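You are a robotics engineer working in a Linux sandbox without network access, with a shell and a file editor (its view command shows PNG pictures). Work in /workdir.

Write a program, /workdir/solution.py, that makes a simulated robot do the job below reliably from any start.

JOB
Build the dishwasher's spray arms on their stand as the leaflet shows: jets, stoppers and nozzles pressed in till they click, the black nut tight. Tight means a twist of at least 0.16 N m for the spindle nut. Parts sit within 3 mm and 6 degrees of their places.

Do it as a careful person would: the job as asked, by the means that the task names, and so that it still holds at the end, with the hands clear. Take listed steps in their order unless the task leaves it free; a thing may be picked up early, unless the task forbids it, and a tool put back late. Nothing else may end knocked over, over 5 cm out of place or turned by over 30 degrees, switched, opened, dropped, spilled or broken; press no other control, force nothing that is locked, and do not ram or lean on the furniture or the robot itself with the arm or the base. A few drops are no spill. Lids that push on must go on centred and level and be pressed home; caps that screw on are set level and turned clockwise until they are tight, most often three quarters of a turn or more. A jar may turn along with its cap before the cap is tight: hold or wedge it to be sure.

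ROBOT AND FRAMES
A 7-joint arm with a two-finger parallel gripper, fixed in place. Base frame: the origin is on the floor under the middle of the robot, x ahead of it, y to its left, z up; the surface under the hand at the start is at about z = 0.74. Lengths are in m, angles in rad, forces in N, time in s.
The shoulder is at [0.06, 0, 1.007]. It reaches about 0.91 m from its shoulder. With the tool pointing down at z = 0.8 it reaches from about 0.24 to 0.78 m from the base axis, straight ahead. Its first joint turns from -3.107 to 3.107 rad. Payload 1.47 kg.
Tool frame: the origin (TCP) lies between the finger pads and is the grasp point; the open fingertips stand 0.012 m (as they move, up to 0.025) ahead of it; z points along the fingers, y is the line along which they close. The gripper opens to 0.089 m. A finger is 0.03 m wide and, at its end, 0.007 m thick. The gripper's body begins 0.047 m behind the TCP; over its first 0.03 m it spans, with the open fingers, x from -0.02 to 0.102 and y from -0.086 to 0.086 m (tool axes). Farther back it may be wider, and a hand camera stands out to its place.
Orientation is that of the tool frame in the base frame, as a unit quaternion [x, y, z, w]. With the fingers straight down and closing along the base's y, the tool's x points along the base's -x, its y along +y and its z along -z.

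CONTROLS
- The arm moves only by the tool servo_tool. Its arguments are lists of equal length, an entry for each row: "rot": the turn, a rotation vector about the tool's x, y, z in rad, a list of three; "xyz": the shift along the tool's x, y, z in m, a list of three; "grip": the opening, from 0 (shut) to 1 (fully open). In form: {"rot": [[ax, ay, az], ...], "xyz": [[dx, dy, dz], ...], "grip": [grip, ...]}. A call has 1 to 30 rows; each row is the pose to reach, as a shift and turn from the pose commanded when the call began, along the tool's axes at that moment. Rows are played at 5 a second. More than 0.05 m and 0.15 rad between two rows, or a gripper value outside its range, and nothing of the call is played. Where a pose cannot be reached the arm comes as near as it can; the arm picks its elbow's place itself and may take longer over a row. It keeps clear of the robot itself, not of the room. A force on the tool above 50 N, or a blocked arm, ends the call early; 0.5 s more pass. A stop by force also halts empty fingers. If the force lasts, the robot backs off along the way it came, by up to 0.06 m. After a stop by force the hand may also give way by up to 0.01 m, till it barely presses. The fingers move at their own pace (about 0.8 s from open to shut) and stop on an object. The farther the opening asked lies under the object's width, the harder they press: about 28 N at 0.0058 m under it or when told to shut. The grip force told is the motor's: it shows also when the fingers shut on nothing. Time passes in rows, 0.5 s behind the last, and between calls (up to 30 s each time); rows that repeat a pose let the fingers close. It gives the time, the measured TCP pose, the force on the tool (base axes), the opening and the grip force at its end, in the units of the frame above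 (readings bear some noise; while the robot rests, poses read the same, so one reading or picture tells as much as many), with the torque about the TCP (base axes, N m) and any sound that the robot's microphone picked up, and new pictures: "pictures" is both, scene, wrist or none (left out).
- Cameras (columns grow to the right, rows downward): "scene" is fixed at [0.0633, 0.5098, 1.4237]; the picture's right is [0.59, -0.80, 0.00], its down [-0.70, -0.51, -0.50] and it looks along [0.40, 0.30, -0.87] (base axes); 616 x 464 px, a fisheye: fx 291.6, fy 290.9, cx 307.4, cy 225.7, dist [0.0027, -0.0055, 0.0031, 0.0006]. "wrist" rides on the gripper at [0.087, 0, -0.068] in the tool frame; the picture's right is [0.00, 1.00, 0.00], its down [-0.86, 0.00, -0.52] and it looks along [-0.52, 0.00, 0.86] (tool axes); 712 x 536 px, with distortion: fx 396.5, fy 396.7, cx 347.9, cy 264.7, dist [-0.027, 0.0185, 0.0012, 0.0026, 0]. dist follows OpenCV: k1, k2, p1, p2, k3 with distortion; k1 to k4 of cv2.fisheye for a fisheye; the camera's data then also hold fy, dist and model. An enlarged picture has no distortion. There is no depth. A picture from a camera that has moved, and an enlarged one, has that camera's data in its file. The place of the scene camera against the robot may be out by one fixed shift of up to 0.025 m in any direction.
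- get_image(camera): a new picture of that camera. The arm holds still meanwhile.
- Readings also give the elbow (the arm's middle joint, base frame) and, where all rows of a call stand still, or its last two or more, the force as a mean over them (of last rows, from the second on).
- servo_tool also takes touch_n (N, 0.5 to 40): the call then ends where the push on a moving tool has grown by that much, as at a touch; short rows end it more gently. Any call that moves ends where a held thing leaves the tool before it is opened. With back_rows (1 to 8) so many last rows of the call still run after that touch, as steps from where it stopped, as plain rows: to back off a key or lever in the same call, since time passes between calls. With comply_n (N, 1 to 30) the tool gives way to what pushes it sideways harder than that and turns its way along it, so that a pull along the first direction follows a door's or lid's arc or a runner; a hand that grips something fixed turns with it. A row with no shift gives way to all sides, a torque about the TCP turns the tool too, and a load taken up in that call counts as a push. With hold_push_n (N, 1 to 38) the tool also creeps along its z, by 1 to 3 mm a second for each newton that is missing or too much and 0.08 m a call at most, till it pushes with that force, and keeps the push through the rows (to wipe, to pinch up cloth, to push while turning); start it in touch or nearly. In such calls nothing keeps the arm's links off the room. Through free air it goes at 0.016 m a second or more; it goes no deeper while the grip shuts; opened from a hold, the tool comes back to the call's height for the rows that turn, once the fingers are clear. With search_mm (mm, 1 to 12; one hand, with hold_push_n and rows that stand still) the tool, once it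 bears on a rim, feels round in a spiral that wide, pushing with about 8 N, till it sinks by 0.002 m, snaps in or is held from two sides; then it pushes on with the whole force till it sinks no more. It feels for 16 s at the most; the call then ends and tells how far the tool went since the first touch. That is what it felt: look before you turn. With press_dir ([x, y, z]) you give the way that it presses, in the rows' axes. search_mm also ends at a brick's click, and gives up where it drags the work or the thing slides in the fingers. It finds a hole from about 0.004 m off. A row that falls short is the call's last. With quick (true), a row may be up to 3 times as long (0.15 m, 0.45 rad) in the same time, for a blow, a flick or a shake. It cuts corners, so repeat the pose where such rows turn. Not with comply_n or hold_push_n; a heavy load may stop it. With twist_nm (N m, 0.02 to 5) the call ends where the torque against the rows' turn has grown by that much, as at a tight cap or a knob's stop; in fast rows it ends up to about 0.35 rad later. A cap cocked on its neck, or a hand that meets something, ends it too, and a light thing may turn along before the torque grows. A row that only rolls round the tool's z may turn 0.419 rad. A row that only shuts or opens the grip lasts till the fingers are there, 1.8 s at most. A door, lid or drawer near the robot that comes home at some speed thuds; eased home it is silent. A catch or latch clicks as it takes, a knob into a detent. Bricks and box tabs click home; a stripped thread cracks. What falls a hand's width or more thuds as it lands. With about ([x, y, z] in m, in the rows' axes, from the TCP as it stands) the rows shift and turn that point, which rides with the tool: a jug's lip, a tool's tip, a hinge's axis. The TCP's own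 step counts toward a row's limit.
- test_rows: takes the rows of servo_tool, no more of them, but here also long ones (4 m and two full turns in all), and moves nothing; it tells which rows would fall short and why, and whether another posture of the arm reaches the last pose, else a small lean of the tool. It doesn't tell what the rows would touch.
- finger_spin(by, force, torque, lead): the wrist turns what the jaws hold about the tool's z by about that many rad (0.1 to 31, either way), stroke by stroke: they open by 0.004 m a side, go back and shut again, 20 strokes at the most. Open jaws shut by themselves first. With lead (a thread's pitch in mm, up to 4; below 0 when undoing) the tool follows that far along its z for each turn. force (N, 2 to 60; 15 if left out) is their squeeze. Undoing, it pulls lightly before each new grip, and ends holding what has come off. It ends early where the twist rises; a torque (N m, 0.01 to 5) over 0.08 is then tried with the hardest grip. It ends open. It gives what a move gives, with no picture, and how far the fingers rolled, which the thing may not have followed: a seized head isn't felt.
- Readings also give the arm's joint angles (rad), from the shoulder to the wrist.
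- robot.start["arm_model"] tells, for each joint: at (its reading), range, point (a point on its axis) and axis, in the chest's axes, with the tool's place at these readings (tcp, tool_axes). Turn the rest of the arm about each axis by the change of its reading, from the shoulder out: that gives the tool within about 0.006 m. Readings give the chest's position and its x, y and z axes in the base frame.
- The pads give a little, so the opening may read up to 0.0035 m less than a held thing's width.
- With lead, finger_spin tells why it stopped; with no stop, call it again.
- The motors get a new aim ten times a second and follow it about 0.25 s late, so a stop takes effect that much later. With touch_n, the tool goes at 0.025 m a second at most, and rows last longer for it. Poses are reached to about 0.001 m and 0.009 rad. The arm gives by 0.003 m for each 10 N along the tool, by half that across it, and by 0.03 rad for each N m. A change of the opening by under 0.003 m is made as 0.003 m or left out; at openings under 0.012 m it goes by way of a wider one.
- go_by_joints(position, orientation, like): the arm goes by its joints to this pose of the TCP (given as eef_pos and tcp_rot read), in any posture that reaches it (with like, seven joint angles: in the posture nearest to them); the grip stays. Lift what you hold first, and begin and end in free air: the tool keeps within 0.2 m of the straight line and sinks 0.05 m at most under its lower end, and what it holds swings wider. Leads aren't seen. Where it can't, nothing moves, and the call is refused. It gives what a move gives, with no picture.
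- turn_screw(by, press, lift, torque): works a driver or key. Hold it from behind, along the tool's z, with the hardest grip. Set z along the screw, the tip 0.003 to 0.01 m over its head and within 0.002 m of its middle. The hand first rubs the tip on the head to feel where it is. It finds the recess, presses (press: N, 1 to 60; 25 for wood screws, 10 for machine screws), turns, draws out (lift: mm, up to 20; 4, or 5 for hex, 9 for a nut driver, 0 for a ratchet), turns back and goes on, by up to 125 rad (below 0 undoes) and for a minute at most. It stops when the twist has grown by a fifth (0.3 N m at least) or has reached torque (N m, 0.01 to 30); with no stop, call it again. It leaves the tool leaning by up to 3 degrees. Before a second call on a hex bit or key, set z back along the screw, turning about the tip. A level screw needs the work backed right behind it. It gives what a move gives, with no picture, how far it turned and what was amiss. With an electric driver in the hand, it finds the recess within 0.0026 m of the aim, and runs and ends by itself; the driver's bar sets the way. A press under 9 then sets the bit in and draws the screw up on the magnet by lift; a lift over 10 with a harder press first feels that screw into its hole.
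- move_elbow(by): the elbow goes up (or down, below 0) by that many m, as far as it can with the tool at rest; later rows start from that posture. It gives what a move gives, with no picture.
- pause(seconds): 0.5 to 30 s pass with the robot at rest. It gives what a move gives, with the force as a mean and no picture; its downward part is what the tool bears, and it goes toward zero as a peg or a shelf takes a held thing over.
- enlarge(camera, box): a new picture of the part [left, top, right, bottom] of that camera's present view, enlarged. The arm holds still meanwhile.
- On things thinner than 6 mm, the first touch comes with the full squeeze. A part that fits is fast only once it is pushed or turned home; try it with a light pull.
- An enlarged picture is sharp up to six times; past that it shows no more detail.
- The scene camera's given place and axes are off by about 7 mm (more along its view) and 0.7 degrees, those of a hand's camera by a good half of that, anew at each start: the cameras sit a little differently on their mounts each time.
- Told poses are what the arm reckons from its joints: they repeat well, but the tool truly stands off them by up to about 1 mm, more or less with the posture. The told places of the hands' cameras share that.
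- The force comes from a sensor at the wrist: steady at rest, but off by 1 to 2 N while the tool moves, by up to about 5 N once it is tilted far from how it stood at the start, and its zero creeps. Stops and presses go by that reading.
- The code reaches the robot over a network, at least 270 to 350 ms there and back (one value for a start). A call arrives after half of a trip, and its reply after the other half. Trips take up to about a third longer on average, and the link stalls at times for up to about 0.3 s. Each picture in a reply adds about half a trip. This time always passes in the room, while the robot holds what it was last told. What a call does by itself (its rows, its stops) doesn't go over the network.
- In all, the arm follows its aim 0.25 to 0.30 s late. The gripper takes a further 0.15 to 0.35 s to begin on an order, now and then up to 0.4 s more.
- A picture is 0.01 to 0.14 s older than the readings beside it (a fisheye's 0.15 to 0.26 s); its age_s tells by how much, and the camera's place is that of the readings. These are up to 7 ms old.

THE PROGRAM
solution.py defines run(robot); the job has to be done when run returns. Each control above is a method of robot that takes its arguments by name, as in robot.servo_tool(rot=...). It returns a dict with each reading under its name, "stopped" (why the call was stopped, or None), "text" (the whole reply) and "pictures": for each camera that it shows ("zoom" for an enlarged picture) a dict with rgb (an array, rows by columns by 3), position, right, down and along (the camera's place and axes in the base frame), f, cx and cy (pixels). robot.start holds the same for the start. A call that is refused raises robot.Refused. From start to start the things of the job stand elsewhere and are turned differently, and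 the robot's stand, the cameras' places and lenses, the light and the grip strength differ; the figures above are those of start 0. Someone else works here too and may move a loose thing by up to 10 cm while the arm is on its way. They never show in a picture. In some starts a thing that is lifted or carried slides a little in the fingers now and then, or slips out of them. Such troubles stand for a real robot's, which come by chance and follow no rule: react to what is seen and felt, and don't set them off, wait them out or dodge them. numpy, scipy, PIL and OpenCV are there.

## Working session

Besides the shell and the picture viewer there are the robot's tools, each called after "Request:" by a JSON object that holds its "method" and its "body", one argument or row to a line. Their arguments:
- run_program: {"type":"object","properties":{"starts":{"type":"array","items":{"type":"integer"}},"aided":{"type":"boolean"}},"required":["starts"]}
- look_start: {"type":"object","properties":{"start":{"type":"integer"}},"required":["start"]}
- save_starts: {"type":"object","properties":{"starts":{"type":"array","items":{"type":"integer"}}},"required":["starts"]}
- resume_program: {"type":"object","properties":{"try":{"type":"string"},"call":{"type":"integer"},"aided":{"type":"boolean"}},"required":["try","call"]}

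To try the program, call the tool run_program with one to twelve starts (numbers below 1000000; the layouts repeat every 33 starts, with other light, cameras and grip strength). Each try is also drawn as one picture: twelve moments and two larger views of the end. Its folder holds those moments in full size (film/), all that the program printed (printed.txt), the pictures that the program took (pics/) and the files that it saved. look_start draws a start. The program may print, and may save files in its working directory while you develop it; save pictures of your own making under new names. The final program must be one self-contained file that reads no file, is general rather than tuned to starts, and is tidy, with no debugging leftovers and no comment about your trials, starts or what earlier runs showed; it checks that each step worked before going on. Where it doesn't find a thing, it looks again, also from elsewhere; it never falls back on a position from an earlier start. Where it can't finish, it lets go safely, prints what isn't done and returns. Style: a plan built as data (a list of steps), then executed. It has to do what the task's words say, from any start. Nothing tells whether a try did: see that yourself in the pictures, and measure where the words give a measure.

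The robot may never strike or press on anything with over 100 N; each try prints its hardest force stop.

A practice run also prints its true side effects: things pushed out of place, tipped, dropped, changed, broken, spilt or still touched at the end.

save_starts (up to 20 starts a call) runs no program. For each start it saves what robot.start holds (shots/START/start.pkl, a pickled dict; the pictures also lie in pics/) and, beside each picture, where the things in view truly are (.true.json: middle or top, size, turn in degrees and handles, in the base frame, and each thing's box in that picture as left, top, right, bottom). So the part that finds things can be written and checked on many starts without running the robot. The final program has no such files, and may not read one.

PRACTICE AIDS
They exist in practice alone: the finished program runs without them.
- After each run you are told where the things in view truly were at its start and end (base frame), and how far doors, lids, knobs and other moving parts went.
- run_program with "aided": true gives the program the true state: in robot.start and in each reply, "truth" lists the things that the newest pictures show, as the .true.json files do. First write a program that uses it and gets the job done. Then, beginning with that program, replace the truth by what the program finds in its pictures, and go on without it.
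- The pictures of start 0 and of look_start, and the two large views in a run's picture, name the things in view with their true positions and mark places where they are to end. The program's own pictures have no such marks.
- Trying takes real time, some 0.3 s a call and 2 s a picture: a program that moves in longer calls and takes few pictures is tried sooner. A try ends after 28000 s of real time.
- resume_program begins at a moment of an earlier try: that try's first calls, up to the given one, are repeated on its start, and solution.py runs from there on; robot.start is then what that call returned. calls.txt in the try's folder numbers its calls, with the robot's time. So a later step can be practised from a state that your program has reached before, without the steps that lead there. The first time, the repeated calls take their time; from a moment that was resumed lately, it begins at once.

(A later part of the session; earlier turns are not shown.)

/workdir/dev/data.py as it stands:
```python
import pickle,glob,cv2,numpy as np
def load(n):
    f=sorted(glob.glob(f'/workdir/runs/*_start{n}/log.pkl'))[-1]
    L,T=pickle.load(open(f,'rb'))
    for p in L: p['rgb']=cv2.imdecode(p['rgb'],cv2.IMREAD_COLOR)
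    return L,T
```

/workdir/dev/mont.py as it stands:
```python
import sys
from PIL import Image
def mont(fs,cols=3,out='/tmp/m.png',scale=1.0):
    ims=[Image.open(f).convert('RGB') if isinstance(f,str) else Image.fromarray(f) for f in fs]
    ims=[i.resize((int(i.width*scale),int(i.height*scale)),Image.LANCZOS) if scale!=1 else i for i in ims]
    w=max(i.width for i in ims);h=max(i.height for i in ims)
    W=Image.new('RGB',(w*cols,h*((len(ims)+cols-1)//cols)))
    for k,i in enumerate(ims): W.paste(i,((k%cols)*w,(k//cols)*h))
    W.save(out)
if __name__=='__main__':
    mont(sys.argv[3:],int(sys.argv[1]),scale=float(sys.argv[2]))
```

Request:
{"method": "run_program", "body": {
  "starts": [46,47,48,49,50,51,52,53,54,55],
  "aided": true
}}

```text
start 46: the program ran to its end; ended at 49 s after 38 calls; force stops 0; side effects: none; picture: runs/027_start46/film.png
truly, at the start (base frame, m): bearing ring middle [0.615, 0.159, 0.744], turned -63.0 degrees; wash arm middle [0.463, 0.393, 0.749], turned -44.0 degrees; spacer middle [0.535, -0.071, 0.753], turned 15.0 degrees; rinse arm middle [0.311, 0.242, 0.748], turned 126.0 degrees; bearing ring middle [0.508, 0.144, 0.744], turned 16.0 degrees; wash jet middle [0.139, 0.371, 0.748], turned -2.0 degrees; wash jet middle [0.36, 0.413, 0.748], turned 111.0 degrees; rinse nozzle middle [0.729, 0.2, 0.747], turned 57.0 degrees; rinse nozzle middle [0.419, 0.273, 0.755], turned 50.0 degrees; rinse nozzle middle [0.682, 0.035, 0.747], turned 132.0 degrees; rinse nozzle middle [0.436, 0.126, 0.747], turned 83.0 degrees; spindle nut middle [0.676, 0.182, 0.75], turned 45.0 degrees; nozzle board middle [0.555, 0.06, 0.747], turned -45.0 degrees
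truly, at the end (base frame, m): bearing ring middle [0.615, 0.159, 0.744], turned -63.0 degrees; wash arm middle [0.463, 0.393, 0.749], turned -44.0 degrees; spacer middle [0.535, -0.071, 0.753], turned 15.0 degrees; rinse arm middle [0.311, 0.242, 0.748], turned 126.0 degrees; bearing ring middle [0.508, 0.144, 0.744], turned 16.0 degrees; wash jet middle [0.089, 0.423, 0.749], turned -92.0 degrees; wash jet middle [0.139, 0.371, 0.748], turned -2.0 degrees; wash jet middle [0.063, 0.458, 0.748], turned -127.0 degrees; wash jet middle [0.36, 0.413, 0.748], turned 111.0 degrees; rinse nozzle middle [0.729, 0.2, 0.747], turned 57.0 degrees; rinse nozzle middle [0.419, 0.273, 0.755], turned 50.0 degrees; rinse nozzle middle [0.436, 0.126, 0.747], turned 83.0 degrees; spindle nut middle [0.676, 0.182, 0.75], turned 45.0 degrees; jet board middle [0.177, 0.53, 0.747], turned -45.0 degrees
refused it found no way there; nothing moved
refused it found no way there; nothing moved
refused it found no way there; nothing moved
refused it found no way there; nothing moved
11 16

start 47: the program ran to its end; ended at 71 s after 49 calls; force stops 0; side effects: none; picture: runs/027_start47/film.png
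truly, at the start (base frame, m): bearing ring middle [0.464, 0.026, 0.744], turned -150.0 degrees; wash arm middle [0.498, 0.357, 0.749], turned -46.0 degrees; spacer middle [0.62, 0.135, 0.753], turned -118.0 degrees; rinse arm middle [0.247, 0.255, 0.748], turned 135.0 degrees; bearing ring middle [0.398, 0.214, 0.744], turned 73.0 degrees; wash jet middle [0.079, 0.494, 0.748], turned 130.0 degrees; wash jet middle [0.429, 0.31, 0.756], turned 123.0 degrees; wash jet middle [0.322, 0.569, 0.748], turned -64.0 degrees; wash jet middle [0.132, 0.585, 0.748], turned 68.0 degrees; wash jet middle [0.102, 0.368, 0.748], turned -10.0 degrees; wash jet middle [0.081, 0.429, 0.748], turned -160.0 degrees; flush stopper middle [0.199, 0.366, 0.748], turned 126.0 degrees; flush stopper middle [0.327, 0.245, 0.748], turned -125.0 degrees; rinse nozzle middle [0.443, 0.127, 0.747], turned -25.0 degrees; rinse nozzle middle [0.441, 0.245, 0.755], turned -169.0 degrees; rinse nozzle middle [0.563, 0.168, 0.755], turned -123.0 degrees
truly, at the end (base frame, m): bearing ring middle [0.464, 0.026, 0.744], turned -150.0 degrees; wash arm middle [0.498, 0.357, 0.749], turned -46.0 degrees; spacer middle [0.62, 0.135, 0.753], turned -118.0 degrees; rinse arm middle [0.247, 0.255, 0.748], turned 135.0 degrees; bearing ring middle [0.398, 0.214, 0.744], turned 73.0 degrees; wash jet middle [0.079, 0.494, 0.748], turned 130.0 degrees; wash jet middle [0.429, 0.31, 0.756], turned 123.0 degrees; wash jet middle [0.322, 0.569, 0.748], turned -64.0 degrees; wash jet middle [0.132, 0.585, 0.748], turned 68.0 degrees; wash jet middle [0.102, 0.368, 0.748], turned -10.0 degrees; wash jet middle [0.081, 0.429, 0.748], turned -160.0 degrees; flush stopper middle [0.199, 0.366, 0.748], turned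 126.0 degrees; flush stopper middle [0.327, 0.245, 0.748], turned -125.0 degrees; rinse nozzle middle [0.443, 0.127, 0.747], turned -25.0 degrees; rinse nozzle middle [0.441, 0.245, 0.755], turned -169.0 degrees; rinse nozzle middle [0.563, 0.168, 0.755], turned -123.0 degrees
14 22

start 48: the program ran to its end; ended at 72 s after 53 calls; force stops 0; side effects: none; picture: runs/027_start48/film.png
truly, at the start (base frame, m): bearing ring middle [0.556, -0.355, 0.744], turned -63.0 degrees; wash arm middle [0.611, 0.053, 0.749], turned 105.0 degrees; spacer middle [0.524, -0.165, 0.753], turned -180.0 degrees; rinse arm middle [0.375, -0.049, 0.748], turned -114.0 degrees; bearing ring middle [0.629, -0.197, 0.744], turned -28.0 degrees; wash jet middle [0.586, 0.271, 0.749], turned 177.0 degrees; wash jet middle [0.673, 0.363, 0.749], turned 127.0 degrees; wash jet middle [0.353, 0.211, 0.748], turned -96.0 degrees; wash jet middle [0.477, 0.455, 0.748], turned -100.0 degrees; wash jet middle [0.413, 0.17, 0.748], turned -143.0 degrees; wash jet middle [0.41, 0.211, 0.748], turned -177.0 degrees; flush stopper middle [0.419, 0.119, 0.748], turned -46.0 degrees; flush stopper middle [0.635, 0.413, 0.748], turned 162.0 degrees; rinse nozzle middle [0.504, 0.09, 0.755], turned 50.0 degrees; rinse nozzle middle [0.743, -0.266, 0.747], turned 157.0 degrees; spindle nut middle [0.827, -0.231, 0.75], turned 28.0 degrees
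truly, at the end (base frame, m): bearing ring middle [0.556, -0.355, 0.744], turned -63.0 degrees; wash arm middle [0.611, 0.053, 0.749], turned 105.0 degrees; spacer middle [0.524, -0.165, 0.753], turned -180.0 degrees; bearing ring middle [0.629, -0.197, 0.744], turned -28.0 degrees; wash jet middle [0.586, 0.271, 0.749], turned 177.0 degrees; wash jet middle [0.673, 0.363, 0.749], turned 127.0 degrees; wash jet middle [0.353, 0.211, 0.748], turned -96.0 degrees; wash jet middle [0.477, 0.455, 0.748], turned -100.0 degrees; flush stopper middle [0.635, 0.413, 0.748], turned 162.0 degrees; spindle nut middle [0.827, -0.231, 0.75], turned 28.0 degrees; jet board middle [0.5, 0.35, 0.747], turned -90.0 degrees
16 24

start 49: the program ran to its end; ended at 70 s after 54 calls; force stops 0; side effects: none; picture: runs/027_start49/film.png
truly, at the start (base frame, m): bearing ring middle [0.75, -0.268, 0.744], turned -71.0 degrees; wash arm middle [0.665, -0.058, 0.749], turned -96.0 degrees; spacer middle [0.603, -0.52, 0.753], turned 152.0 degrees; rinse arm middle [0.427, -0.173, 0.748], turned -88.0 degrees; bearing ring middle [0.65, -0.344, 0.744], turned 143.0 degrees; wash jet middle [0.545, 0.35, 0.748], turned 90.0 degrees; wash jet middle [0.399, 0.321, 0.749], turned 161.0 degrees; wash jet middle [0.49, -0.014, 0.748], turned 77.0 degrees; wash jet middle [0.733, 0.106, 0.748], turned 86.0 degrees; wash jet middle [0.548, -0.025, 0.756], turned 2.0 degrees; wash jet middle [0.413, 0.052, 0.748], turned -61.0 degrees; flush stopper middle [0.627, 0.313, 0.748], turned 117.0 degrees; flush stopper middle [0.583, 0.127, 0.748], turned -170.0 degrees; rinse nozzle middle [0.732, -0.453, 0.747], turned -99.0 degrees; rinse nozzle middle [0.362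, -0.338, 0.747], turned 56.0 degrees; rinse nozzle middle [0.54, -0.27, 0.755], turned -37.0 degrees
truly, at the end (base frame, m): bearing ring middle [0.75, -0.268, 0.744], turned -71.0 degrees; wash arm middle [0.665, -0.058, 0.749], turned -96.0 degrees; spacer middle [0.603, -0.52, 0.753], turned 152.0 degrees; rinse arm middle [0.427, -0.173, 0.748], turned -88.0 degrees; bearing ring middle [0.65, -0.344, 0.744], turned 143.0 degrees; wash jet middle [0.545, 0.35, 0.748], turned 90.0 degrees; wash jet middle [0.399, 0.321, 0.749], turned 161.0 degrees; wash jet middle [0.49, -0.014, 0.748], turned 77.0 degrees; wash jet middle [0.733, 0.106, 0.748], turned 86.0 degrees; wash jet middle [0.548, -0.025, 0.756], turned 2.0 degrees; wash jet middle [0.413, 0.052, 0.748], turned -61.0 degrees; flush stopper middle [0.627, 0.313, 0.748], turned 117.0 degrees; flush stopper middle [0.583, 0.127, 0.748], turned -170.0 degrees; rinse nozzle middle [0.732, -0.453, 0.747], turned -99.0 degrees; rinse nozzle middle [0.362, -0.338, 0.747], turned 56.0 degrees; rinse nozzle middle [0.54, -0.27, 0.755], turned -37.0 degrees
16 24

start 50: the program ran to its end; ended at 69 s after 54 calls; force stops 0; side effects: none; picture: runs/027_start50/film.png
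truly, at the start (base frame, m): bearing ring middle [0.535, 0.367, 0.744], turned 34.0 degrees; wash arm middle [0.404, 0.398, 0.749], turned -45.0 degrees; spacer middle [0.708, 0.031, 0.753], turned 10.0 degrees; rinse arm middle [0.278, 0.241, 0.748], turned -43.0 degrees; bearing ring middle [0.753, 0.168, 0.744], turned 49.0 degrees; wash jet middle [0.303, 0.292, 0.748], turned -49.0 degrees; wash jet middle [0.0, 0.478, 0.749], turned 69.0 degrees; wash jet middle [0.05, 0.46, 0.748], turned 10.0 degrees; wash jet middle [0.206, 0.386, 0.748], turned 112.0 degrees; wash jet middle [0.196, 0.753, 0.748], turned -160.0 degrees; wash jet middle [0.102, 0.424, 0.748], turned -163.0 degrees; flush stopper middle [0.005, 0.57, 0.748], turned -21.0 degrees; flush stopper middle [0.146, 0.491, 0.748], turned -32.0 degrees; rinse nozzle middle [0.368, 0.23, 0.747], turned -90.0 degrees; rinse nozzle middle [0.594, 0.224, 0.747], turned -100.0 degrees; rinse nozzle middle [0.426, 0.277, 0.755], turned 54.0 degrees
truly, at the end (base frame, m): bearing ring middle [0.535, 0.367, 0.744], turned 34.0 degrees; wash arm middle [0.404, 0.398, 0.749], turned -45.0 degrees; spacer middle [0.708, 0.031, 0.753], turned 10.0 degrees; rinse arm middle [0.278, 0.241, 0.748], turned -43.0 degrees; bearing ring middle [0.753, 0.168, 0.744], turned 49.0 degrees; wash jet middle [0.303, 0.292, 0.748], turned -49.0 degrees; wash jet middle [0.0, 0.478, 0.749], turned 69.0 degrees; wash jet middle [0.05, 0.46, 0.748], turned 10.0 degrees; wash jet middle [0.206, 0.386, 0.748], turned 112.0 degrees; wash jet middle [0.196, 0.753, 0.748], turned -160.0 degrees; wash jet middle [0.102, 0.424, 0.748], turned -163.0 degrees; flush stopper middle [0.005, 0.57, 0.748], turned -21.0 degrees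; flush stopper middle [0.146, 0.491, 0.748], turned -32.0 degrees; spindle nut middle [0.615, 0.312, 0.75], turned 118.0 degrees; jet board middle [0.141, 0.566, 0.747], turned -45.0 degrees
16 24

start 51: the program ran to its end; ended at 64 s after 49 calls; force stops 0; side effects: none; picture: runs/027_start51/film.png
truly, at the start (base frame, m): bearing ring middle [0.642, -0.059, 0.744], turned -77.0 degrees; wash arm middle [0.486, 0.304, 0.749], turned 135.0 degrees; spacer middle [0.729, 0.161, 0.753], turned -104.0 degrees; rinse arm middle [0.337, 0.204, 0.748], turned 128.0 degrees; bearing ring middle [0.454, 0.028, 0.744], turned 130.0 degrees; wash jet middle [0.373, 0.616, 0.749], turned 144.0 degrees; wash jet middle [0.178, 0.333, 0.749], turned 107.0 degrees; wash jet middle [0.126, 0.344, 0.748], turned 46.0 degrees; wash jet middle [0.473, 0.511, 0.748], turned -140.0 degrees; wash jet middle [0.062, 0.411, 0.748], turned -2.0 degrees; wash jet middle [0.178, 0.407, 0.748], turned 36.0 degrees; flush stopper middle [0.046, 0.506, 0.748], turned 35.0 degrees; flush stopper middle [0.242, 0.379, 0.748], turned -136.0 degrees; rinse nozzle middle [0.52, 0.427, 0.747], turned -159.0 degrees; rinse nozzle middle [0.542, 0.367, 0.747], turned 144.0 degrees; rinse nozzle middle [0.739, 0.108, 0.747], turned -147.0 degrees
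truly, at the end (base frame, m): bearing ring middle [0.642, -0.059, 0.744], turned -77.0 degrees; wash arm middle [0.486, 0.304, 0.749], turned 135.0 degrees; spacer middle [0.729, 0.161, 0.753], turned -104.0 degrees; rinse arm middle [0.337, 0.204, 0.748], turned 128.0 degrees; bearing ring middle [0.454, 0.028, 0.744], turned 130.0 degrees; wash jet middle [0.373, 0.616, 0.749], turned 144.0 degrees; wash jet middle [0.178, 0.333, 0.749], turned 107.0 degrees; wash jet middle [0.126, 0.344, 0.748], turned 46.0 degrees; wash jet middle [0.473, 0.511, 0.748], turned -140.0 degrees; wash jet middle [0.062, 0.411, 0.748], turned -2.0 degrees; wash jet middle [0.178, 0.407, 0.748], turned 36.0 degrees; flush stopper middle [0.046, 0.506, 0.748], turned 35.0 degrees; flush stopper middle [0.242, 0.379, 0.748], turned -136.0 degrees; rinse nozzle middle [0.52, 0.427, 0.747], turned -159.0 degrees; rinse nozzle middle [0.542, 0.367, 0.747], turned 144.0 degrees; rinse nozzle middle [0.739, 0.108, 0.747], turned -147.0 degrees
14 22

start 52: the program ran to its end; ended at 68 s after 49 calls; force stops 0; side effects: none; picture: runs/027_start52/film.png
truly, at the start (base frame, m): bearing ring middle [0.735, 0.131, 0.744], turned -57.0 degrees; wash arm middle [0.534, 0.322, 0.749], turned -44.0 degrees; spacer middle [0.573, -0.1, 0.753], turned -7.0 degrees; rinse arm middle [0.293, 0.201, 0.748], turned -49.0 degrees; bearing ring middle [0.472, 0.092, 0.744], turned 60.0 degrees; wash jet middle [0.353, 0.456, 0.748], turned 150.0 degrees; wash jet middle [0.365, 0.41, 0.748], turned 52.0 degrees; wash jet middle [0.364, 0.228, 0.748], turned -127.0 degrees; wash jet middle [0.488, 0.28, 0.748], turned -45.0 degrees; wash jet middle [0.24, 0.337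, 0.748], turned -163.0 degrees; wash jet middle [0.268, 0.356, 0.749], turned -149.0 degrees; flush stopper middle [0.251, 0.298, 0.749], turned -15.0 degrees; flush stopper middle [0.548, 0.422, 0.748], turned -163.0 degrees; rinse nozzle middle [0.494, 0.22, 0.755], turned -91.0 degrees; rinse nozzle middle [0.504, 0.06, 0.747], turned 38.0 degrees; rinse nozzle middle [0.407, 0.26, 0.755], turned 170.0 degrees
truly, at the end (base frame, m): bearing ring middle [0.735, 0.131, 0.744], turned -57.0 degrees; wash arm middle [0.534, 0.322, 0.749], turned -44.0 degrees; spacer middle [0.573, -0.1, 0.753], turned -7.0 degrees; rinse arm middle [0.293, 0.201, 0.748], turned -49.0 degrees; bearing ring middle [0.472, 0.092, 0.744], turned 60.0 degrees; wash jet middle [0.353, 0.456, 0.748], turned 150.0 degrees; wash jet middle [0.365, 0.41, 0.748], turned 52.0 degrees; wash jet middle [0.364, 0.228, 0.748], turned -127.0 degrees; wash jet middle [0.488, 0.28, 0.748], turned -45.0 degrees; wash jet middle [0.24, 0.337, 0.748], turned -163.0 degrees; wash jet middle [0.268, 0.356, 0.749], turned -149.0 degrees; flush stopper middle [0.251, 0.298, 0.749], turned -15.0 degrees; flush stopper middle [0.548, 0.422, 0.748], turned -163.0 degrees; rinse nozzle middle [0.494, 0.22, 0.755], turned -91.0 degrees; rinse nozzle middle [0.504, 0.06, 0.747], turned 38.0 degrees; rinse nozzle middle [0.407, 0.26, 0.755], turned 170.0 degrees
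14 22

start 53: the program ran to its end; ended at 64 s after 50 calls; force stops 0; side effects: none; picture: runs/027_start53/film.png
truly, at the start (base frame, m): bearing ring middle [0.737, 0.302, 0.744], turned -86.0 degrees; wash arm middle [0.413, 0.421, 0.749], turned 127.0 degrees; spacer middle [0.475, -0.005, 0.753], turned -138.0 degrees; rinse arm middle [0.267, 0.228, 0.748], turned -26.0 degrees; bearing ring middle [0.598, 0.194, 0.744], turned -97.0 degrees; wash jet middle [0.276, 0.709, 0.749], turned 8.0 degrees; wash jet middle [0.122, 0.408, 0.749], turned -146.0 degrees; wash jet middle [0.11, 0.718, 0.748], turned 35.0 degrees; wash jet middle [0.062, 0.617, 0.748], turned -85.0 degrees; wash jet middle [0.035, 0.434, 0.748], turned -67.0 degrees; wash jet middle [0.295, 0.32, 0.748], turned -73.0 degrees; flush stopper middle [-0.001, 0.503, 0.748], turned -8.0 degrees; flush stopper middle [0.164, 0.384, 0.748], turned -87.0 degrees; rinse nozzle middle [0.634, 0.053, 0.747], turned 153.0 degrees; rinse nozzle middle [0.434, 0.127, 0.747], turned -110.0 degrees; rinse nozzle middle [0.81, 0.244, 0.747], turned -35.0 degrees
truly, at the end (base frame, m): bearing ring middle [0.737, 0.302, 0.744], turned -86.0 degrees; wash arm middle [0.413, 0.421, 0.749], turned 127.0 degrees; spacer middle [0.475, -0.005, 0.753], turned -138.0 degrees; rinse arm middle [0.267, 0.228, 0.748], turned -26.0 degrees; bearing ring middle [0.598, 0.194, 0.744], turned -97.0 degrees; wash jet middle [0.276, 0.709, 0.749], turned 8.0 degrees; wash jet middle [0.122, 0.408, 0.749], turned -146.0 degrees; wash jet middle [0.11, 0.718, 0.748], turned 35.0 degrees; wash jet middle [0.062, 0.617, 0.748], turned -85.0 degrees; wash jet middle [0.035, 0.434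, 0.748], turned -67.0 degrees; wash jet middle [0.295, 0.32, 0.748], turned -73.0 degrees; flush stopper middle [-0.001, 0.503, 0.748], turned -8.0 degrees; flush stopper middle [0.164, 0.384, 0.748], turned -87.0 degrees; rinse nozzle middle [0.634, 0.053, 0.747], turned 153.0 degrees; rinse nozzle middle [0.434, 0.127, 0.747], turned -110.0 degrees; rinse nozzle middle [0.488, 0.234, 0.755], turned -143.0 degrees
15 23

start 54: the program ran to its end; ended at 66 s after 53 calls; force stops 0; side effects: none; picture: runs/027_start54/film.png
truly, at the start (base frame, m): bearing ring middle [0.546, -0.078, 0.744], turned 122.0 degrees; wash arm middle [0.534, 0.298, 0.749], turned -47.0 degrees; spacer middle [0.782, 0.117, 0.753], turned 92.0 degrees; rinse arm middle [0.424, 0.094, 0.748], turned -43.0 degrees; bearing ring middle [0.587, -0.11, 0.744], turned -46.0 degrees; wash jet middle [0.213, 0.257, 0.748], turned -128.0 degrees; wash jet middle [0.423, 0.526, 0.749], turned -29.0 degrees; wash jet middle [0.399, 0.277, 0.756], turned -154.0 degrees; wash jet middle [0.364, 0.178, 0.748], turned -160.0 degrees; wash jet middle [0.333, 0.621, 0.748], turned -54.0 degrees; flush stopper middle [0.384, 0.341, 0.756], turned 58.0 degrees; flush stopper middle [0.286, 0.632, 0.748], turned 51.0 degrees; rinse nozzle middle [0.881, 0.038, 0.747], turned -88.0 degrees; rinse nozzle middle [0.356, 0.09, 0.747], turned 17.0 degrees; rinse nozzle middle [0.662, 0.286, 0.747], turned -40.0 degrees; rinse nozzle middle [0.703, 0.157, 0.747], turned -60.0 degrees
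truly, at the end (base frame, m): bearing ring middle [0.546, -0.078, 0.744], turned 122.0 degrees; wash arm middle [0.534, 0.298, 0.749], turned -47.0 degrees; spacer middle [0.782, 0.117, 0.753], turned 92.0 degrees; rinse arm middle [0.424, 0.094, 0.748], turned -43.0 degrees; bearing ring middle [0.587, -0.11, 0.744], turned -46.0 degrees; wash jet middle [0.213, 0.257, 0.748], turned -128.0 degrees; wash jet middle [0.399, 0.277, 0.756], turned -154.0 degrees; wash jet middle [0.122, 0.488, 0.748], turned -54.0 degrees; wash jet middle [0.333, 0.621, 0.748], turned -54.0 degrees; flush stopper middle [0.286, 0.632, 0.748], turned 51.0 degrees; rinse nozzle middle [0.881, 0.038, 0.747], turned -88.0 degrees; rinse nozzle middle [0.356, 0.09, 0.747], turned 17.0 degrees; spindle nut middle [0.674, 0.073, 0.75], turned 116.0 degrees; jet board middle [0.247, 0.46, 0.747], turned -45.0 degrees
16 24

start 55: the program ran to its end; ended at 69 s after 50 calls; force stops 0; side effects: none; picture: runs/027_start55/film.png
truly, at the start (base frame, m): bearing ring middle [0.467, 0.17, 0.744], turned 179.0 degrees; wash arm middle [0.521, 0.447, 0.749], turned -30.0 degrees; spacer middle [0.605, -0.019, 0.753], turned -67.0 degrees; rinse arm middle [0.29, 0.28, 0.748], turned -37.0 degrees; bearing ring middle [0.638, 0.23, 0.744], turned -166.0 degrees; wash jet middle [0.274, 0.767, 0.748], turned 57.0 degrees; wash jet middle [0.081, 0.51, 0.749], turned 147.0 degrees; wash jet middle [0.228, 0.446, 0.748], turned 111.0 degrees; wash jet middle [0.274, 0.522, 0.748], turned -103.0 degrees; wash jet middle [0.143, 0.67, 0.748], turned -21.0 degrees; wash jet middle [0.314, 0.424, 0.756], turned -65.0 degrees; flush stopper middle [0.401, 0.628,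 0.748], turned -157.0 degrees; flush stopper middle [0.127, 0.419, 0.748], turned 160.0 degrees; rinse nozzle middle [0.748, 0.413, 0.747], turned -141.0 degrees; rinse nozzle middle [0.56, 0.23, 0.755], turned 144.0 degrees; rinse nozzle middle [0.363, 0.373, 0.755], turned -62.0 degrees
truly, at the end (base frame, m): bearing ring middle [0.467, 0.17, 0.744], turned 179.0 degrees; wash arm middle [0.521, 0.447, 0.749], turned -30.0 degrees; spacer middle [0.605, -0.019, 0.753], turned -67.0 degrees; rinse arm middle [0.29, 0.28, 0.748], turned -37.0 degrees; bearing ring middle [0.638, 0.23, 0.744], turned -166.0 degrees; wash jet middle [0.081, 0.51, 0.749], turned 147.0 degrees; wash jet middle [0.228, 0.446, 0.748], turned 111.0 degrees; wash jet middle [0.274, 0.522, 0.748], turned -103.0 degrees; wash jet middle [0.143, 0.67, 0.748], turned -21.0 degrees; wash jet middle [0.314, 0.424, 0.756], turned -65.0 degrees; flush stopper middle [0.401, 0.628, 0.748], turned -157.0 degrees; flush stopper middle [0.127, 0.419, 0.748], turned 160.0 degrees; rinse nozzle middle [0.748, 0.413, 0.747], turned -141.0 degrees; rinse nozzle middle [0.56, 0.23, 0.755], turned 144.0 degrees; rinse nozzle middle [0.363, 0.373, 0.755], turned -62.0 degrees; rinse nozzle middle [0.438, 0.238, 0.747], turned -63.0 degrees
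15 23
```

Request:
{"method": "run_program", "body": {
  "starts": [56,57,58,59,60,61,62,63,64,65],
  "aided": true
}}

```text
start 56: the program ran to its end; ended at 65 s after 52 calls; force stops 0; side effects: none; picture: runs/028_start56/film.png
truly, at the start (base frame, m): bearing ring middle [0.7, 0.485, 0.744], turned -165.0 degrees; wash arm middle [0.406, 0.454, 0.749], turned 131.0 degrees; spacer middle [0.613, 0.452, 0.753], turned -171.0 degrees; rinse arm middle [0.233, 0.287, 0.748], turned -45.0 degrees; bearing ring middle [0.411, 0.054, 0.744], turned 69.0 degrees; wash jet middle [0.114, 0.471, 0.748], turned -111.0 degrees; wash jet middle [0.14, 0.441, 0.749], turned 165.0 degrees; wash jet middle [0.355, 0.37, 0.756], turned 72.0 degrees; wash jet middle [0.073, 0.413, 0.748], turned -161.0 degrees; wash jet middle [0.266, 0.664, 0.748], turned 26.0 degrees; wash jet middle [0.354, 0.616, 0.748], turned 158.0 degrees; flush stopper middle [0.254, 0.401, 0.756], turned 25.0 degrees; flush stopper middle [-0.015, 0.653, 0.748], turned 2.0 degrees; rinse nozzle middle [0.222, 0.233, 0.747], turned 169.0 degrees; rinse nozzle middle [0.548, 0.213, 0.747], turned 39.0 degrees; rinse nozzle middle [0.669, 0.245, 0.747], turned -69.0 degrees
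truly, at the end (base frame, m): bearing ring middle [0.7, 0.485, 0.744], turned -165.0 degrees; wash arm middle [0.406, 0.454, 0.749], turned 131.0 degrees; spacer middle [0.613, 0.452, 0.753], turned -171.0 degrees; rinse arm middle [0.233, 0.287, 0.748], turned -45.0 degrees; bearing ring middle [0.411, 0.054, 0.744], turned 69.0 degrees; wash jet middle [0.114, 0.471, 0.748], turned -111.0 degrees; wash jet middle [0.14, 0.441, 0.749], turned 165.0 degrees; wash jet middle [0.355, 0.37, 0.756], turned 72.0 degrees; wash jet middle [0.073, 0.413, 0.748], turned -161.0 degrees; wash jet middle [0.266, 0.664, 0.748], turned 26.0 degrees; wash jet middle [0.354, 0.616, 0.748], turned 158.0 degrees; flush stopper middle [0.254, 0.401, 0.756], turned 25.0 degrees; flush stopper middle [-0.015, 0.653, 0.748], turned 2.0 degrees; rinse nozzle middle [0.222, 0.233, 0.747], turned 169.0 degrees; rinse nozzle middle [0.601, 0.204, 0.747], turned -161.0 degrees; spindle nut middle [0.412, 0.18, 0.75], turned 37.0 degrees
16 24

start 57: the program ran to its end; ended at 73 s after 52 calls; force stops 0; side effects: none; picture: runs/028_start57/film.png
truly, at the start (base frame, m): bearing ring middle [0.715, 0.328, 0.744], turned -168.0 degrees; wash arm middle [0.521, 0.562, 0.749], turned -51.0 degrees; spacer middle [0.55, 0.414, 0.753], turned -104.0 degrees; rinse arm middle [0.419, 0.294, 0.748], turned 133.0 degrees; bearing ring middle [0.579, 0.159, 0.744], turned -101.0 degrees; wash jet middle [0.443, 0.391, 0.756], turned -100.0 degrees; wash jet middle [0.432, 0.19, 0.748], turned -44.0 degrees; wash jet middle [0.372, 0.247, 0.749], turned -126.0 degrees; wash jet middle [0.397, 0.565, 0.748], turned -81.0 degrees; wash jet middle [0.267, 0.392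, 0.748], turned -114.0 degrees; wash jet middle [0.222, 0.407, 0.748], turned 4.0 degrees; flush stopper middle [0.442, 0.512, 0.748], turned 134.0 degrees; flush stopper middle [0.102, 0.509, 0.748], turned 164.0 degrees; rinse nozzle middle [0.881, 0.224, 0.747], turned 74.0 degrees; rinse nozzle middle [0.506, 0.144, 0.747], turned 64.0 degrees; rinse nozzle middle [0.73, -0.016, 0.747], turned -58.0 degrees
truly, at the end (base frame, m): bearing ring middle [0.715, 0.328, 0.744], turned -168.0 degrees; wash arm middle [0.521, 0.562, 0.749], turned -51.0 degrees; spacer middle [0.55, 0.414, 0.753], turned -104.0 degrees; rinse arm middle [0.419, 0.294, 0.748], turned 133.0 degrees; bearing ring middle [0.579, 0.159, 0.744], turned -101.0 degrees; wash jet middle [0.443, 0.391, 0.756], turned -100.0 degrees; wash jet middle [0.432, 0.19, 0.748], turned -44.0 degrees; wash jet middle [0.372, 0.247, 0.749], turned -126.0 degrees; wash jet middle [0.397, 0.565, 0.748], turned -81.0 degrees; wash jet middle [0.267, 0.392, 0.748], turned -114.0 degrees; wash jet middle [0.222, 0.407, 0.748], turned 4.0 degrees; flush stopper middle [0.442, 0.512, 0.748], turned 134.0 degrees; flush stopper middle [0.102, 0.509, 0.748], turned 164.0 degrees; rinse nozzle middle [0.506, 0.144, 0.747], turned 64.0 degrees; spindle nut middle [0.598, 0.367, 0.75], turned 54.0 degrees; jet board middle [0.283, 0.566, 0.747], turned -45.0 degrees
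16 24

start 58: the program ran to its end; ended at 75 s after 54 calls; force stops 0; side effects: none; picture: runs/028_start58/film.png
truly, at the start (base frame, m): bearing ring middle [0.73, 0.122, 0.744], turned -75.0 degrees; wash arm middle [0.601, 0.371, 0.749], turned -90.0 degrees; spacer middle [0.405, -0.092, 0.753], turned -60.0 degrees; rinse arm middle [0.367, 0.389, 0.748], turned -92.0 degrees; bearing ring middle [0.334, 0.194, 0.744], turned -161.0 degrees; wash jet middle [0.545, 0.468, 0.748], turned 171.0 degrees; wash jet middle [0.577, 0.587, 0.748], turned 102.0 degrees; wash jet middle [0.335, 0.622, 0.748], turned -169.0 degrees; wash jet middle [0.357, 0.665, 0.748], turned 54.0 degrees; wash jet middle [0.498, 0.737, 0.748], turned 151.0 degrees; wash jet middle [0.436, 0.404, 0.752], turned 150.0 degrees; flush stopper middle [0.3, 0.375, 0.748], turned 131.0 degrees; flush stopper middle [0.658, 0.397, 0.748], turned -122.0 degrees; rinse nozzle middle [0.415, 0.191, 0.747], turned 10.0 degrees; rinse nozzle middle [0.596, -0.051, 0.747], turned 71.0 degrees; spindle nut middle [0.645, 0.061, 0.75], turned -116.0 degrees
truly, at the end (base frame, m): wash arm middle [0.601, 0.371, 0.749], turned -90.0 degrees; spacer middle [0.405, -0.092, 0.753], turned -60.0 degrees; rinse arm middle [0.367, 0.389, 0.748], turned -92.0 degrees; bearing ring middle [0.334, 0.194, 0.744], turned -161.0 degrees; wash jet middle [0.545, 0.468, 0.748], turned 171.0 degrees; wash jet middle [0.577, 0.587, 0.748], turned 102.0 degrees; wash jet middle [0.335, 0.622, 0.748], turned -169.0 degrees; wash jet middle [0.357, 0.665, 0.748], turned 54.0 degrees; wash jet middle [0.498, 0.737, 0.748], turned 151.0 degrees; flush stopper middle [0.3, 0.375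, 0.748], turned 131.0 degrees; rinse nozzle middle [0.415, 0.191, 0.747], turned 10.0 degrees; jet board middle [0.5, 0.65, 0.747], turned -90.0 degrees
16 24

start 59: the program ran to its end; ended at 76 s after 53 calls; force stops 0; side effects: none; picture: runs/028_start59/film.png
truly, at the start (base frame, m): bearing ring middle [0.644, 0.151, 0.744], turned 95.0 degrees; wash arm middle [0.428, 0.428, 0.749], turned -44.0 degrees; spacer middle [0.507, 0.441, 0.753], turned -82.0 degrees; rinse arm middle [0.144, 0.324, 0.748], turned -35.0 degrees; bearing ring middle [0.789, 0.177, 0.744], turned -114.0 degrees; flush stopper middle [0.412, 0.528, 0.748], turned 92.0 degrees; rinse nozzle middle [0.607, 0.197, 0.747], turned -11.0 degrees; rinse nozzle middle [0.62, 0.031, 0.747], turned -39.0 degrees; rinse nozzle middle [0.333, 0.257, 0.747], turned -51.0 degrees; rinse nozzle middle [0.387, 0.293, 0.755], turned -117.0 degrees; spindle nut middle [0.534, 0.228, 0.75], turned -53.0 degrees; nozzle board middle [0.52, 0.096, 0.747], turned -45.0 degrees
truly, at the end (base frame, m): bearing ring middle [0.644, 0.151, 0.744], turned 95.0 degrees; wash arm middle [0.428, 0.428, 0.749], turned -44.0 degrees; spacer middle [0.507, 0.441, 0.753], turned -82.0 degrees; rinse arm middle [0.144, 0.324, 0.748], turned -35.0 degrees; bearing ring middle [0.789, 0.177, 0.744], turned -114.0 degrees; wash jet middle [0.242, 0.426, 0.756], turned -166.0 degrees; wash jet middle [0.024, 0.567, 0.748], turned -86.0 degrees; wash jet middle [0.223, 0.707, 0.748], turned -91.0 degrees; spindle nut middle [0.534, 0.228, 0.75], turned -53.0 degrees; jet board middle [0.141, 0.566, 0.747], turned -45.0 degrees
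16 24

start 60: the program ran to its end; ended at 71 s after 53 calls; force stops 0; side effects: none; picture: runs/028_start60/film.png
truly, at the start (base frame, m): bearing ring middle [0.763, 0.195, 0.744], turned 122.0 degrees; wash arm middle [0.472, 0.416, 0.749], turned 135.0 degrees; spacer middle [0.859, 0.225, 0.753], turned 147.0 degrees; rinse arm middle [0.347, 0.271, 0.748], turned -34.0 degrees; bearing ring middle [0.443, 0.104, 0.744], turned -153.0 degrees; wash jet middle [0.281, 0.445, 0.756], turned 33.0 degrees; wash jet middle [0.331, 0.183, 0.748], turned -175.0 degrees; wash jet middle [0.227, 0.708, 0.748], turned 129.0 degrees; wash jet middle [0.319, 0.483, 0.756], turned -113.0 degrees; wash jet middle [0.358, 0.403, 0.756], turned -81.0 degrees; wash jet middle [0.213, 0.435, 0.748], turned 0.0 degrees; flush stopper middle [0.47, 0.284, 0.756], turned 85.0 degrees; flush stopper middle [0.459, 0.557, 0.748], turned -169.0 degrees; rinse nozzle middle [0.696, 0.18, 0.747], turned -36.0 degrees; rinse nozzle middle [0.801, 0.285, 0.747], turned 44.0 degrees; rinse nozzle middle [0.529, 0.218, 0.755], turned 100.0 degrees
truly, at the end (base frame, m): bearing ring middle [0.763, 0.195, 0.744], turned 122.0 degrees; wash arm middle [0.472, 0.416, 0.749], turned 135.0 degrees; spacer middle [0.859, 0.225, 0.753], turned 147.0 degrees; rinse arm middle [0.347, 0.271, 0.748], turned -34.0 degrees; wash jet middle [0.227, 0.708, 0.748], turned 129.0 degrees; flush stopper middle [0.459, 0.557, 0.748], turned -169.0 degrees; spindle nut middle [0.616, 0.404, 0.75], turned 104.0 degrees; jet board middle [0.212, 0.566, 0.747], turned -45.0 degrees; soaking tub middle [0.318, 0.997, 0.795], turned -30.0 degrees; leaflet middle [0.643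, 0.616, 0.873], turned -38.0 degrees
16 24

start 61: the program ran to its end; ended at 66 s after 52 calls; force stops 0; side effects: none; picture: runs/028_start61/film.png
truly, at the start (base frame, m): bearing ring middle [0.656, 0.085, 0.744], turned 11.0 degrees; wash arm middle [0.537, 0.34, 0.749], turned 137.0 degrees; spacer middle [0.412, 0.161, 0.753], turned 5.0 degrees; rinse arm middle [0.26, 0.297, 0.748], turned -64.0 degrees; bearing ring middle [0.572, 0.183, 0.744], turned -139.0 degrees; wash jet middle [0.347, 0.632, 0.748], turned 2.0 degrees; wash jet middle [0.328, 0.453, 0.749], turned 9.0 degrees; wash jet middle [0.115, 0.412, 0.748], turned 148.0 degrees; wash jet middle [0.386, 0.386, 0.748], turned -39.0 degrees; wash jet middle [0.315, 0.566, 0.748], turned -85.0 degrees; wash jet middle [0.514, 0.455, 0.748], turned -158.0 degrees; flush stopper middle [0.289, 0.521, 0.748], turned 58.0 degrees; flush stopper middle [0.047, 0.535, 0.748], turned -95.0 degrees; rinse nozzle middle [0.393, 0.103, 0.747], turned -43.0 degrees; rinse nozzle middle [0.623, 0.166, 0.747], turned -85.0 degrees; rinse nozzle middle [0.536, -0.039, 0.747], turned -161.0 degrees
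truly, at the end (base frame, m): bearing ring middle [0.656, 0.085, 0.744], turned 11.0 degrees; wash arm middle [0.537, 0.34, 0.749], turned 137.0 degrees; spacer middle [0.412, 0.161, 0.753], turned 5.0 degrees; rinse arm middle [0.26, 0.297, 0.748], turned -64.0 degrees; bearing ring middle [0.572, 0.183, 0.744], turned -139.0 degrees; wash jet middle [0.347, 0.632, 0.748], turned 2.0 degrees; wash jet middle [0.328, 0.453, 0.749], turned 9.0 degrees; wash jet middle [0.115, 0.412, 0.748], turned 148.0 degrees; wash jet middle [0.386, 0.386, 0.748], turned -39.0 degrees; wash jet middle [0.315, 0.566, 0.748], turned -85.0 degrees; wash jet middle [0.514, 0.455, 0.748], turned -158.0 degrees; flush stopper middle [0.289, 0.521, 0.748], turned 58.0 degrees; flush stopper middle [0.047, 0.535, 0.748], turned -95.0 degrees; rinse nozzle middle [0.623, 0.166, 0.747], turned -85.0 degrees; rinse nozzle middle [0.536, -0.039, 0.747], turned -161.0 degrees; spindle nut middle [0.732, 0.066, 0.75], turned 136.0 degrees
16 24

start 62: the program ran to its end; ended at 65 s after 49 calls; force stops 0; side effects: none; picture: runs/028_start62/film.png
truly, at the start (base frame, m): bearing ring middle [0.769, -0.097, 0.744], turned -165.0 degrees; wash arm middle [0.569, 0.286, 0.749], turned -44.0 degrees; spacer middle [0.543, 0.056, 0.753], turned 66.0 degrees; rinse arm middle [0.409, 0.117, 0.748], turned -45.0 degrees; bearing ring middle [0.761, 0.038, 0.744], turned -61.0 degrees; wash jet middle [0.258, 0.236, 0.749], turned -135.0 degrees; wash jet middle [0.348, 0.563, 0.748], turned 135.0 degrees; wash jet middle [0.539, 0.546, 0.748], turned 142.0 degrees; wash jet middle [0.294, 0.28, 0.748], turned -119.0 degrees; wash jet middle [0.469, 0.299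, 0.748], turned 79.0 degrees; wash jet middle [0.393, 0.197, 0.748], turned -36.0 degrees; flush stopper middle [0.422, 0.277, 0.756], turned 103.0 degrees; flush stopper middle [0.45, 0.479, 0.748], turned -26.0 degrees; rinse nozzle middle [0.443, 0.159, 0.747], turned -108.0 degrees; rinse nozzle middle [0.807, -0.029, 0.747], turned -4.0 degrees; rinse nozzle middle [0.536, -0.061, 0.747], turned -102.0 degrees
truly, at the end (base frame, m): wash arm middle [0.569, 0.286, 0.749], turned -44.0 degrees; rinse arm middle [0.409, 0.117, 0.748], turned -45.0 degrees; wash jet middle [0.258, 0.236, 0.749], turned -135.0 degrees; wash jet middle [0.348, 0.563, 0.748], turned 135.0 degrees; wash jet middle [0.539, 0.546, 0.748], turned 142.0 degrees; wash jet middle [0.294, 0.28, 0.748], turned -119.0 degrees; wash jet middle [0.469, 0.299, 0.748], turned 79.0 degrees; wash jet middle [0.393, 0.197, 0.748], turned -36.0 degrees; flush stopper middle [0.422, 0.277, 0.756], turned 103.0 degrees; flush stopper middle [0.45, 0.479, 0.748], turned -26.0 degrees; rinse nozzle middle [0.443, 0.159, 0.747], turned -108.0 degrees; jet board middle [0.283, 0.424, 0.747], turned -45.0 degrees; soaking tub middle [0.389, 0.856, 0.795], turned -30.0 degrees
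14 22

start 63: the program ran to its end; ended at 71 s after 50 calls; force stops 0; side effects: none; picture: runs/028_start63/film.png
truly, at the start (base frame, m): bearing ring middle [0.695, -0.013, 0.744], turned -24.0 degrees; wash arm middle [0.496, 0.406, 0.749], turned -47.0 degrees; spacer middle [0.524, 0.145, 0.753], turned 126.0 degrees; rinse arm middle [0.411, 0.13, 0.748], turned 131.0 degrees; bearing ring middle [0.647, 0.227, 0.744], turned 119.0 degrees; wash jet middle [0.357, 0.27, 0.748], turned 75.0 degrees; wash jet middle [0.303, 0.348, 0.748], turned -56.0 degrees; wash jet middle [0.437, 0.567, 0.748], turned -129.0 degrees; wash jet middle [0.42, 0.223, 0.748], turned -172.0 degrees; wash jet middle [0.257, 0.367, 0.748], turned -98.0 degrees; wash jet middle [0.166, 0.579, 0.748], turned 0.0 degrees; flush stopper middle [0.346, 0.699, 0.748], turned 115.0 degrees; flush stopper middle [0.078, 0.462, 0.748], turned -172.0 degrees; rinse nozzle middle [0.47, 0.189, 0.747], turned -73.0 degrees; rinse nozzle middle [0.815, 0.234, 0.747], turned -159.0 degrees; rinse nozzle middle [0.536, 0.015, 0.747], turned -73.0 degrees
truly, at the end (base frame, m): bearing ring middle [0.695, -0.013, 0.744], turned -24.0 degrees; wash arm middle [0.496, 0.406, 0.749], turned -47.0 degrees; spacer middle [0.524, 0.145, 0.753], turned 126.0 degrees; rinse arm middle [0.411, 0.13, 0.748], turned 131.0 degrees; bearing ring middle [0.647, 0.227, 0.744], turned 119.0 degrees; wash jet middle [0.357, 0.27, 0.748], turned 75.0 degrees; wash jet middle [0.303, 0.348, 0.748], turned -56.0 degrees; wash jet middle [0.437, 0.567, 0.748], turned -129.0 degrees; wash jet middle [0.42, 0.223, 0.748], turned -172.0 degrees; wash jet middle [0.257, 0.367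, 0.748], turned -98.0 degrees; wash jet middle [0.166, 0.579, 0.748], turned 0.0 degrees; flush stopper middle [0.346, 0.699, 0.748], turned 115.0 degrees; flush stopper middle [0.078, 0.462, 0.748], turned -172.0 degrees; rinse nozzle middle [0.815, 0.234, 0.747], turned -159.0 degrees; spindle nut middle [0.614, -0.073, 0.75], turned 124.0 degrees; jet board middle [0.247, 0.53, 0.747], turned -45.0 degrees
15 23

start 64: the program ran to its end; ended at 69 s after 53 calls; force stops 0; side effects: none; picture: runs/028_start64/film.png
truly, at the start (base frame, m): bearing ring middle [0.356, 0.111, 0.744], turned -63.0 degrees; wash arm middle [0.472, 0.381, 0.749], turned -45.0 degrees; spacer middle [0.537, 0.403, 0.753], turned -3.0 degrees; rinse arm middle [0.393, 0.182, 0.748], turned -52.0 degrees; bearing ring middle [0.642, -0.074, 0.744], turned 34.0 degrees; wash jet middle [0.355, 0.34, 0.756], turned -77.0 degrees; wash jet middle [0.257, 0.305, 0.749], turned 178.0 degrees; wash jet middle [0.236, 0.27, 0.749], turned -26.0 degrees; wash jet middle [0.204, 0.357, 0.748], turned -24.0 degrees; wash jet middle [0.324, 0.571, 0.748], turned -16.0 degrees; wash jet middle [0.121, 0.533, 0.748], turned 68.0 degrees; flush stopper middle [0.265, 0.211, 0.748], turned -117.0 degrees; flush stopper middle [0.475, 0.295, 0.748], turned 30.0 degrees; rinse nozzle middle [0.513, -0.06, 0.747], turned 179.0 degrees; rinse nozzle middle [0.594, 0.196, 0.747], turned 6.0 degrees; rinse nozzle middle [0.498, 0.04, 0.747], turned -155.0 degrees
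truly, at the end (base frame, m): bearing ring middle [0.356, 0.111, 0.744], turned -63.0 degrees; wash arm middle [0.472, 0.381, 0.749], turned -45.0 degrees; spacer middle [0.537, 0.403, 0.753], turned -3.0 degrees; rinse arm middle [0.393, 0.182, 0.748], turned -52.0 degrees; bearing ring middle [0.642, -0.074, 0.744], turned 34.0 degrees; wash jet middle [0.355, 0.34, 0.756], turned -77.0 degrees; wash jet middle [0.257, 0.305, 0.749], turned 178.0 degrees; wash jet middle [0.236, 0.27, 0.749], turned -26.0 degrees; wash jet middle [0.204, 0.357, 0.748], turned -24.0 degrees; wash jet middle [0.324, 0.571, 0.748], turned -16.0 degrees; wash jet middle [0.121, 0.533, 0.748], turned 68.0 degrees; flush stopper middle [0.265, 0.211, 0.748], turned -117.0 degrees; flush stopper middle [0.475, 0.295, 0.748], turned 30.0 degrees; rinse nozzle middle [0.594, 0.196, 0.747], turned 6.0 degrees; spindle nut middle [0.705, 0.051, 0.75], turned 18.0 degrees; jet board middle [0.212, 0.495, 0.747], turned -45.0 degrees
16 24

start 65: the program ran to its end; ended at 69 s after 52 calls; force stops 0; side effects: none; picture: runs/028_start65/film.png
truly, at the start (base frame, m): bearing ring middle [0.53, -0.049, 0.744], turned 172.0 degrees; wash arm middle [0.47, 0.361, 0.749], turned 130.0 degrees; spacer middle [0.832, 0.171, 0.753], turned 117.0 degrees; rinse arm middle [0.202, 0.277, 0.748], turned -47.0 degrees; bearing ring middle [0.414, 0.157, 0.744], turned 171.0 degrees; wash jet middle [0.286, 0.492, 0.748], turned -110.0 degrees; wash jet middle [0.225, 0.458, 0.748], turned -107.0 degrees; wash jet middle [0.306, 0.342, 0.756], turned 24.0 degrees; wash jet middle [0.164, 0.642, 0.748], turned -30.0 degrees; wash jet middle [0.212, 0.361, 0.748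], turned -24.0 degrees; wash jet middle [0.055, 0.438, 0.748], turned 67.0 degrees; flush stopper middle [0.334, 0.376, 0.756], turned -2.0 degrees; flush stopper middle [0.359, 0.226, 0.748], turned 151.0 degrees; rinse nozzle middle [0.386, 0.103, 0.747], turned -55.0 degrees; rinse nozzle middle [0.452, 0.053, 0.747], turned 148.0 degrees; rinse nozzle middle [0.781, 0.11, 0.747], turned -60.0 degrees
truly, at the end (base frame, m): bearing ring middle [0.53, -0.049, 0.744], turned 172.0 degrees; wash arm middle [0.47, 0.361, 0.749], turned 130.0 degrees; spacer middle [0.832, 0.171, 0.753], turned 117.0 degrees; rinse arm middle [0.202, 0.277, 0.748], turned -47.0 degrees; bearing ring middle [0.414, 0.157, 0.744], turned 171.0 degrees; wash jet middle [0.286, 0.492, 0.748], turned -110.0 degrees; wash jet middle [0.225, 0.458, 0.748], turned -107.0 degrees; wash jet middle [0.306, 0.342, 0.756], turned 24.0 degrees; wash jet middle [0.164, 0.642, 0.748], turned -30.0 degrees; wash jet middle [0.212, 0.361, 0.748], turned -24.0 degrees; wash jet middle [0.055, 0.438, 0.748], turned 67.0 degrees; flush stopper middle [0.334, 0.376, 0.756], turned -2.0 degrees; flush stopper middle [0.359, 0.226, 0.748], turned 151.0 degrees; rinse nozzle middle [0.386, 0.103, 0.747], turned -55.0 degrees; rinse nozzle middle [0.452, 0.053, 0.747], turned 148.0 degrees; spindle nut middle [0.656, 0.149, 0.75], turned 52.0 degrees
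16 24
```

```bash
cd /workdir/dev; python3 - <<'E'
from data import load
from mont import mont
import numpy as np,cv2
out=[]
for n in (33,35,41,50):
    L,T=load(n); W=[p for p in L if 'dist' in p]; print(n,[(p['f'],p['cx'],p['dist'],p['o']) for p in W[:1]])
    m=np.sort([p['rgb'] for p in W],0)[-2]; out.append(cv2.resize((255*(m[320:]/255.)**0.6).astype(np.uint8),None,fx=2,fy=2,interpolation=cv2.INTER_CUBIC))
mont(out[:3],1)
E
```

```text
33 [(396.5, 347.9, array([-0.027 ,  0.0185,  0.0012,  0.0026,  0.    ]), 0.0887)]
35 [(396.5, 347.9, array([-0.027 ,  0.0185,  0.0012,  0.0026,  0.    ]), 0.0888)]
41 [(396.5, 347.9, array([-0.027 ,  0.0185,  0.0012,  0.0026,  0.    ]), 0.0889)]
50 [(396.5, 347.9, array([-0.027 ,  0.0185,  0.0012,  0.0026,  0.    ]), 0.0889)]
```

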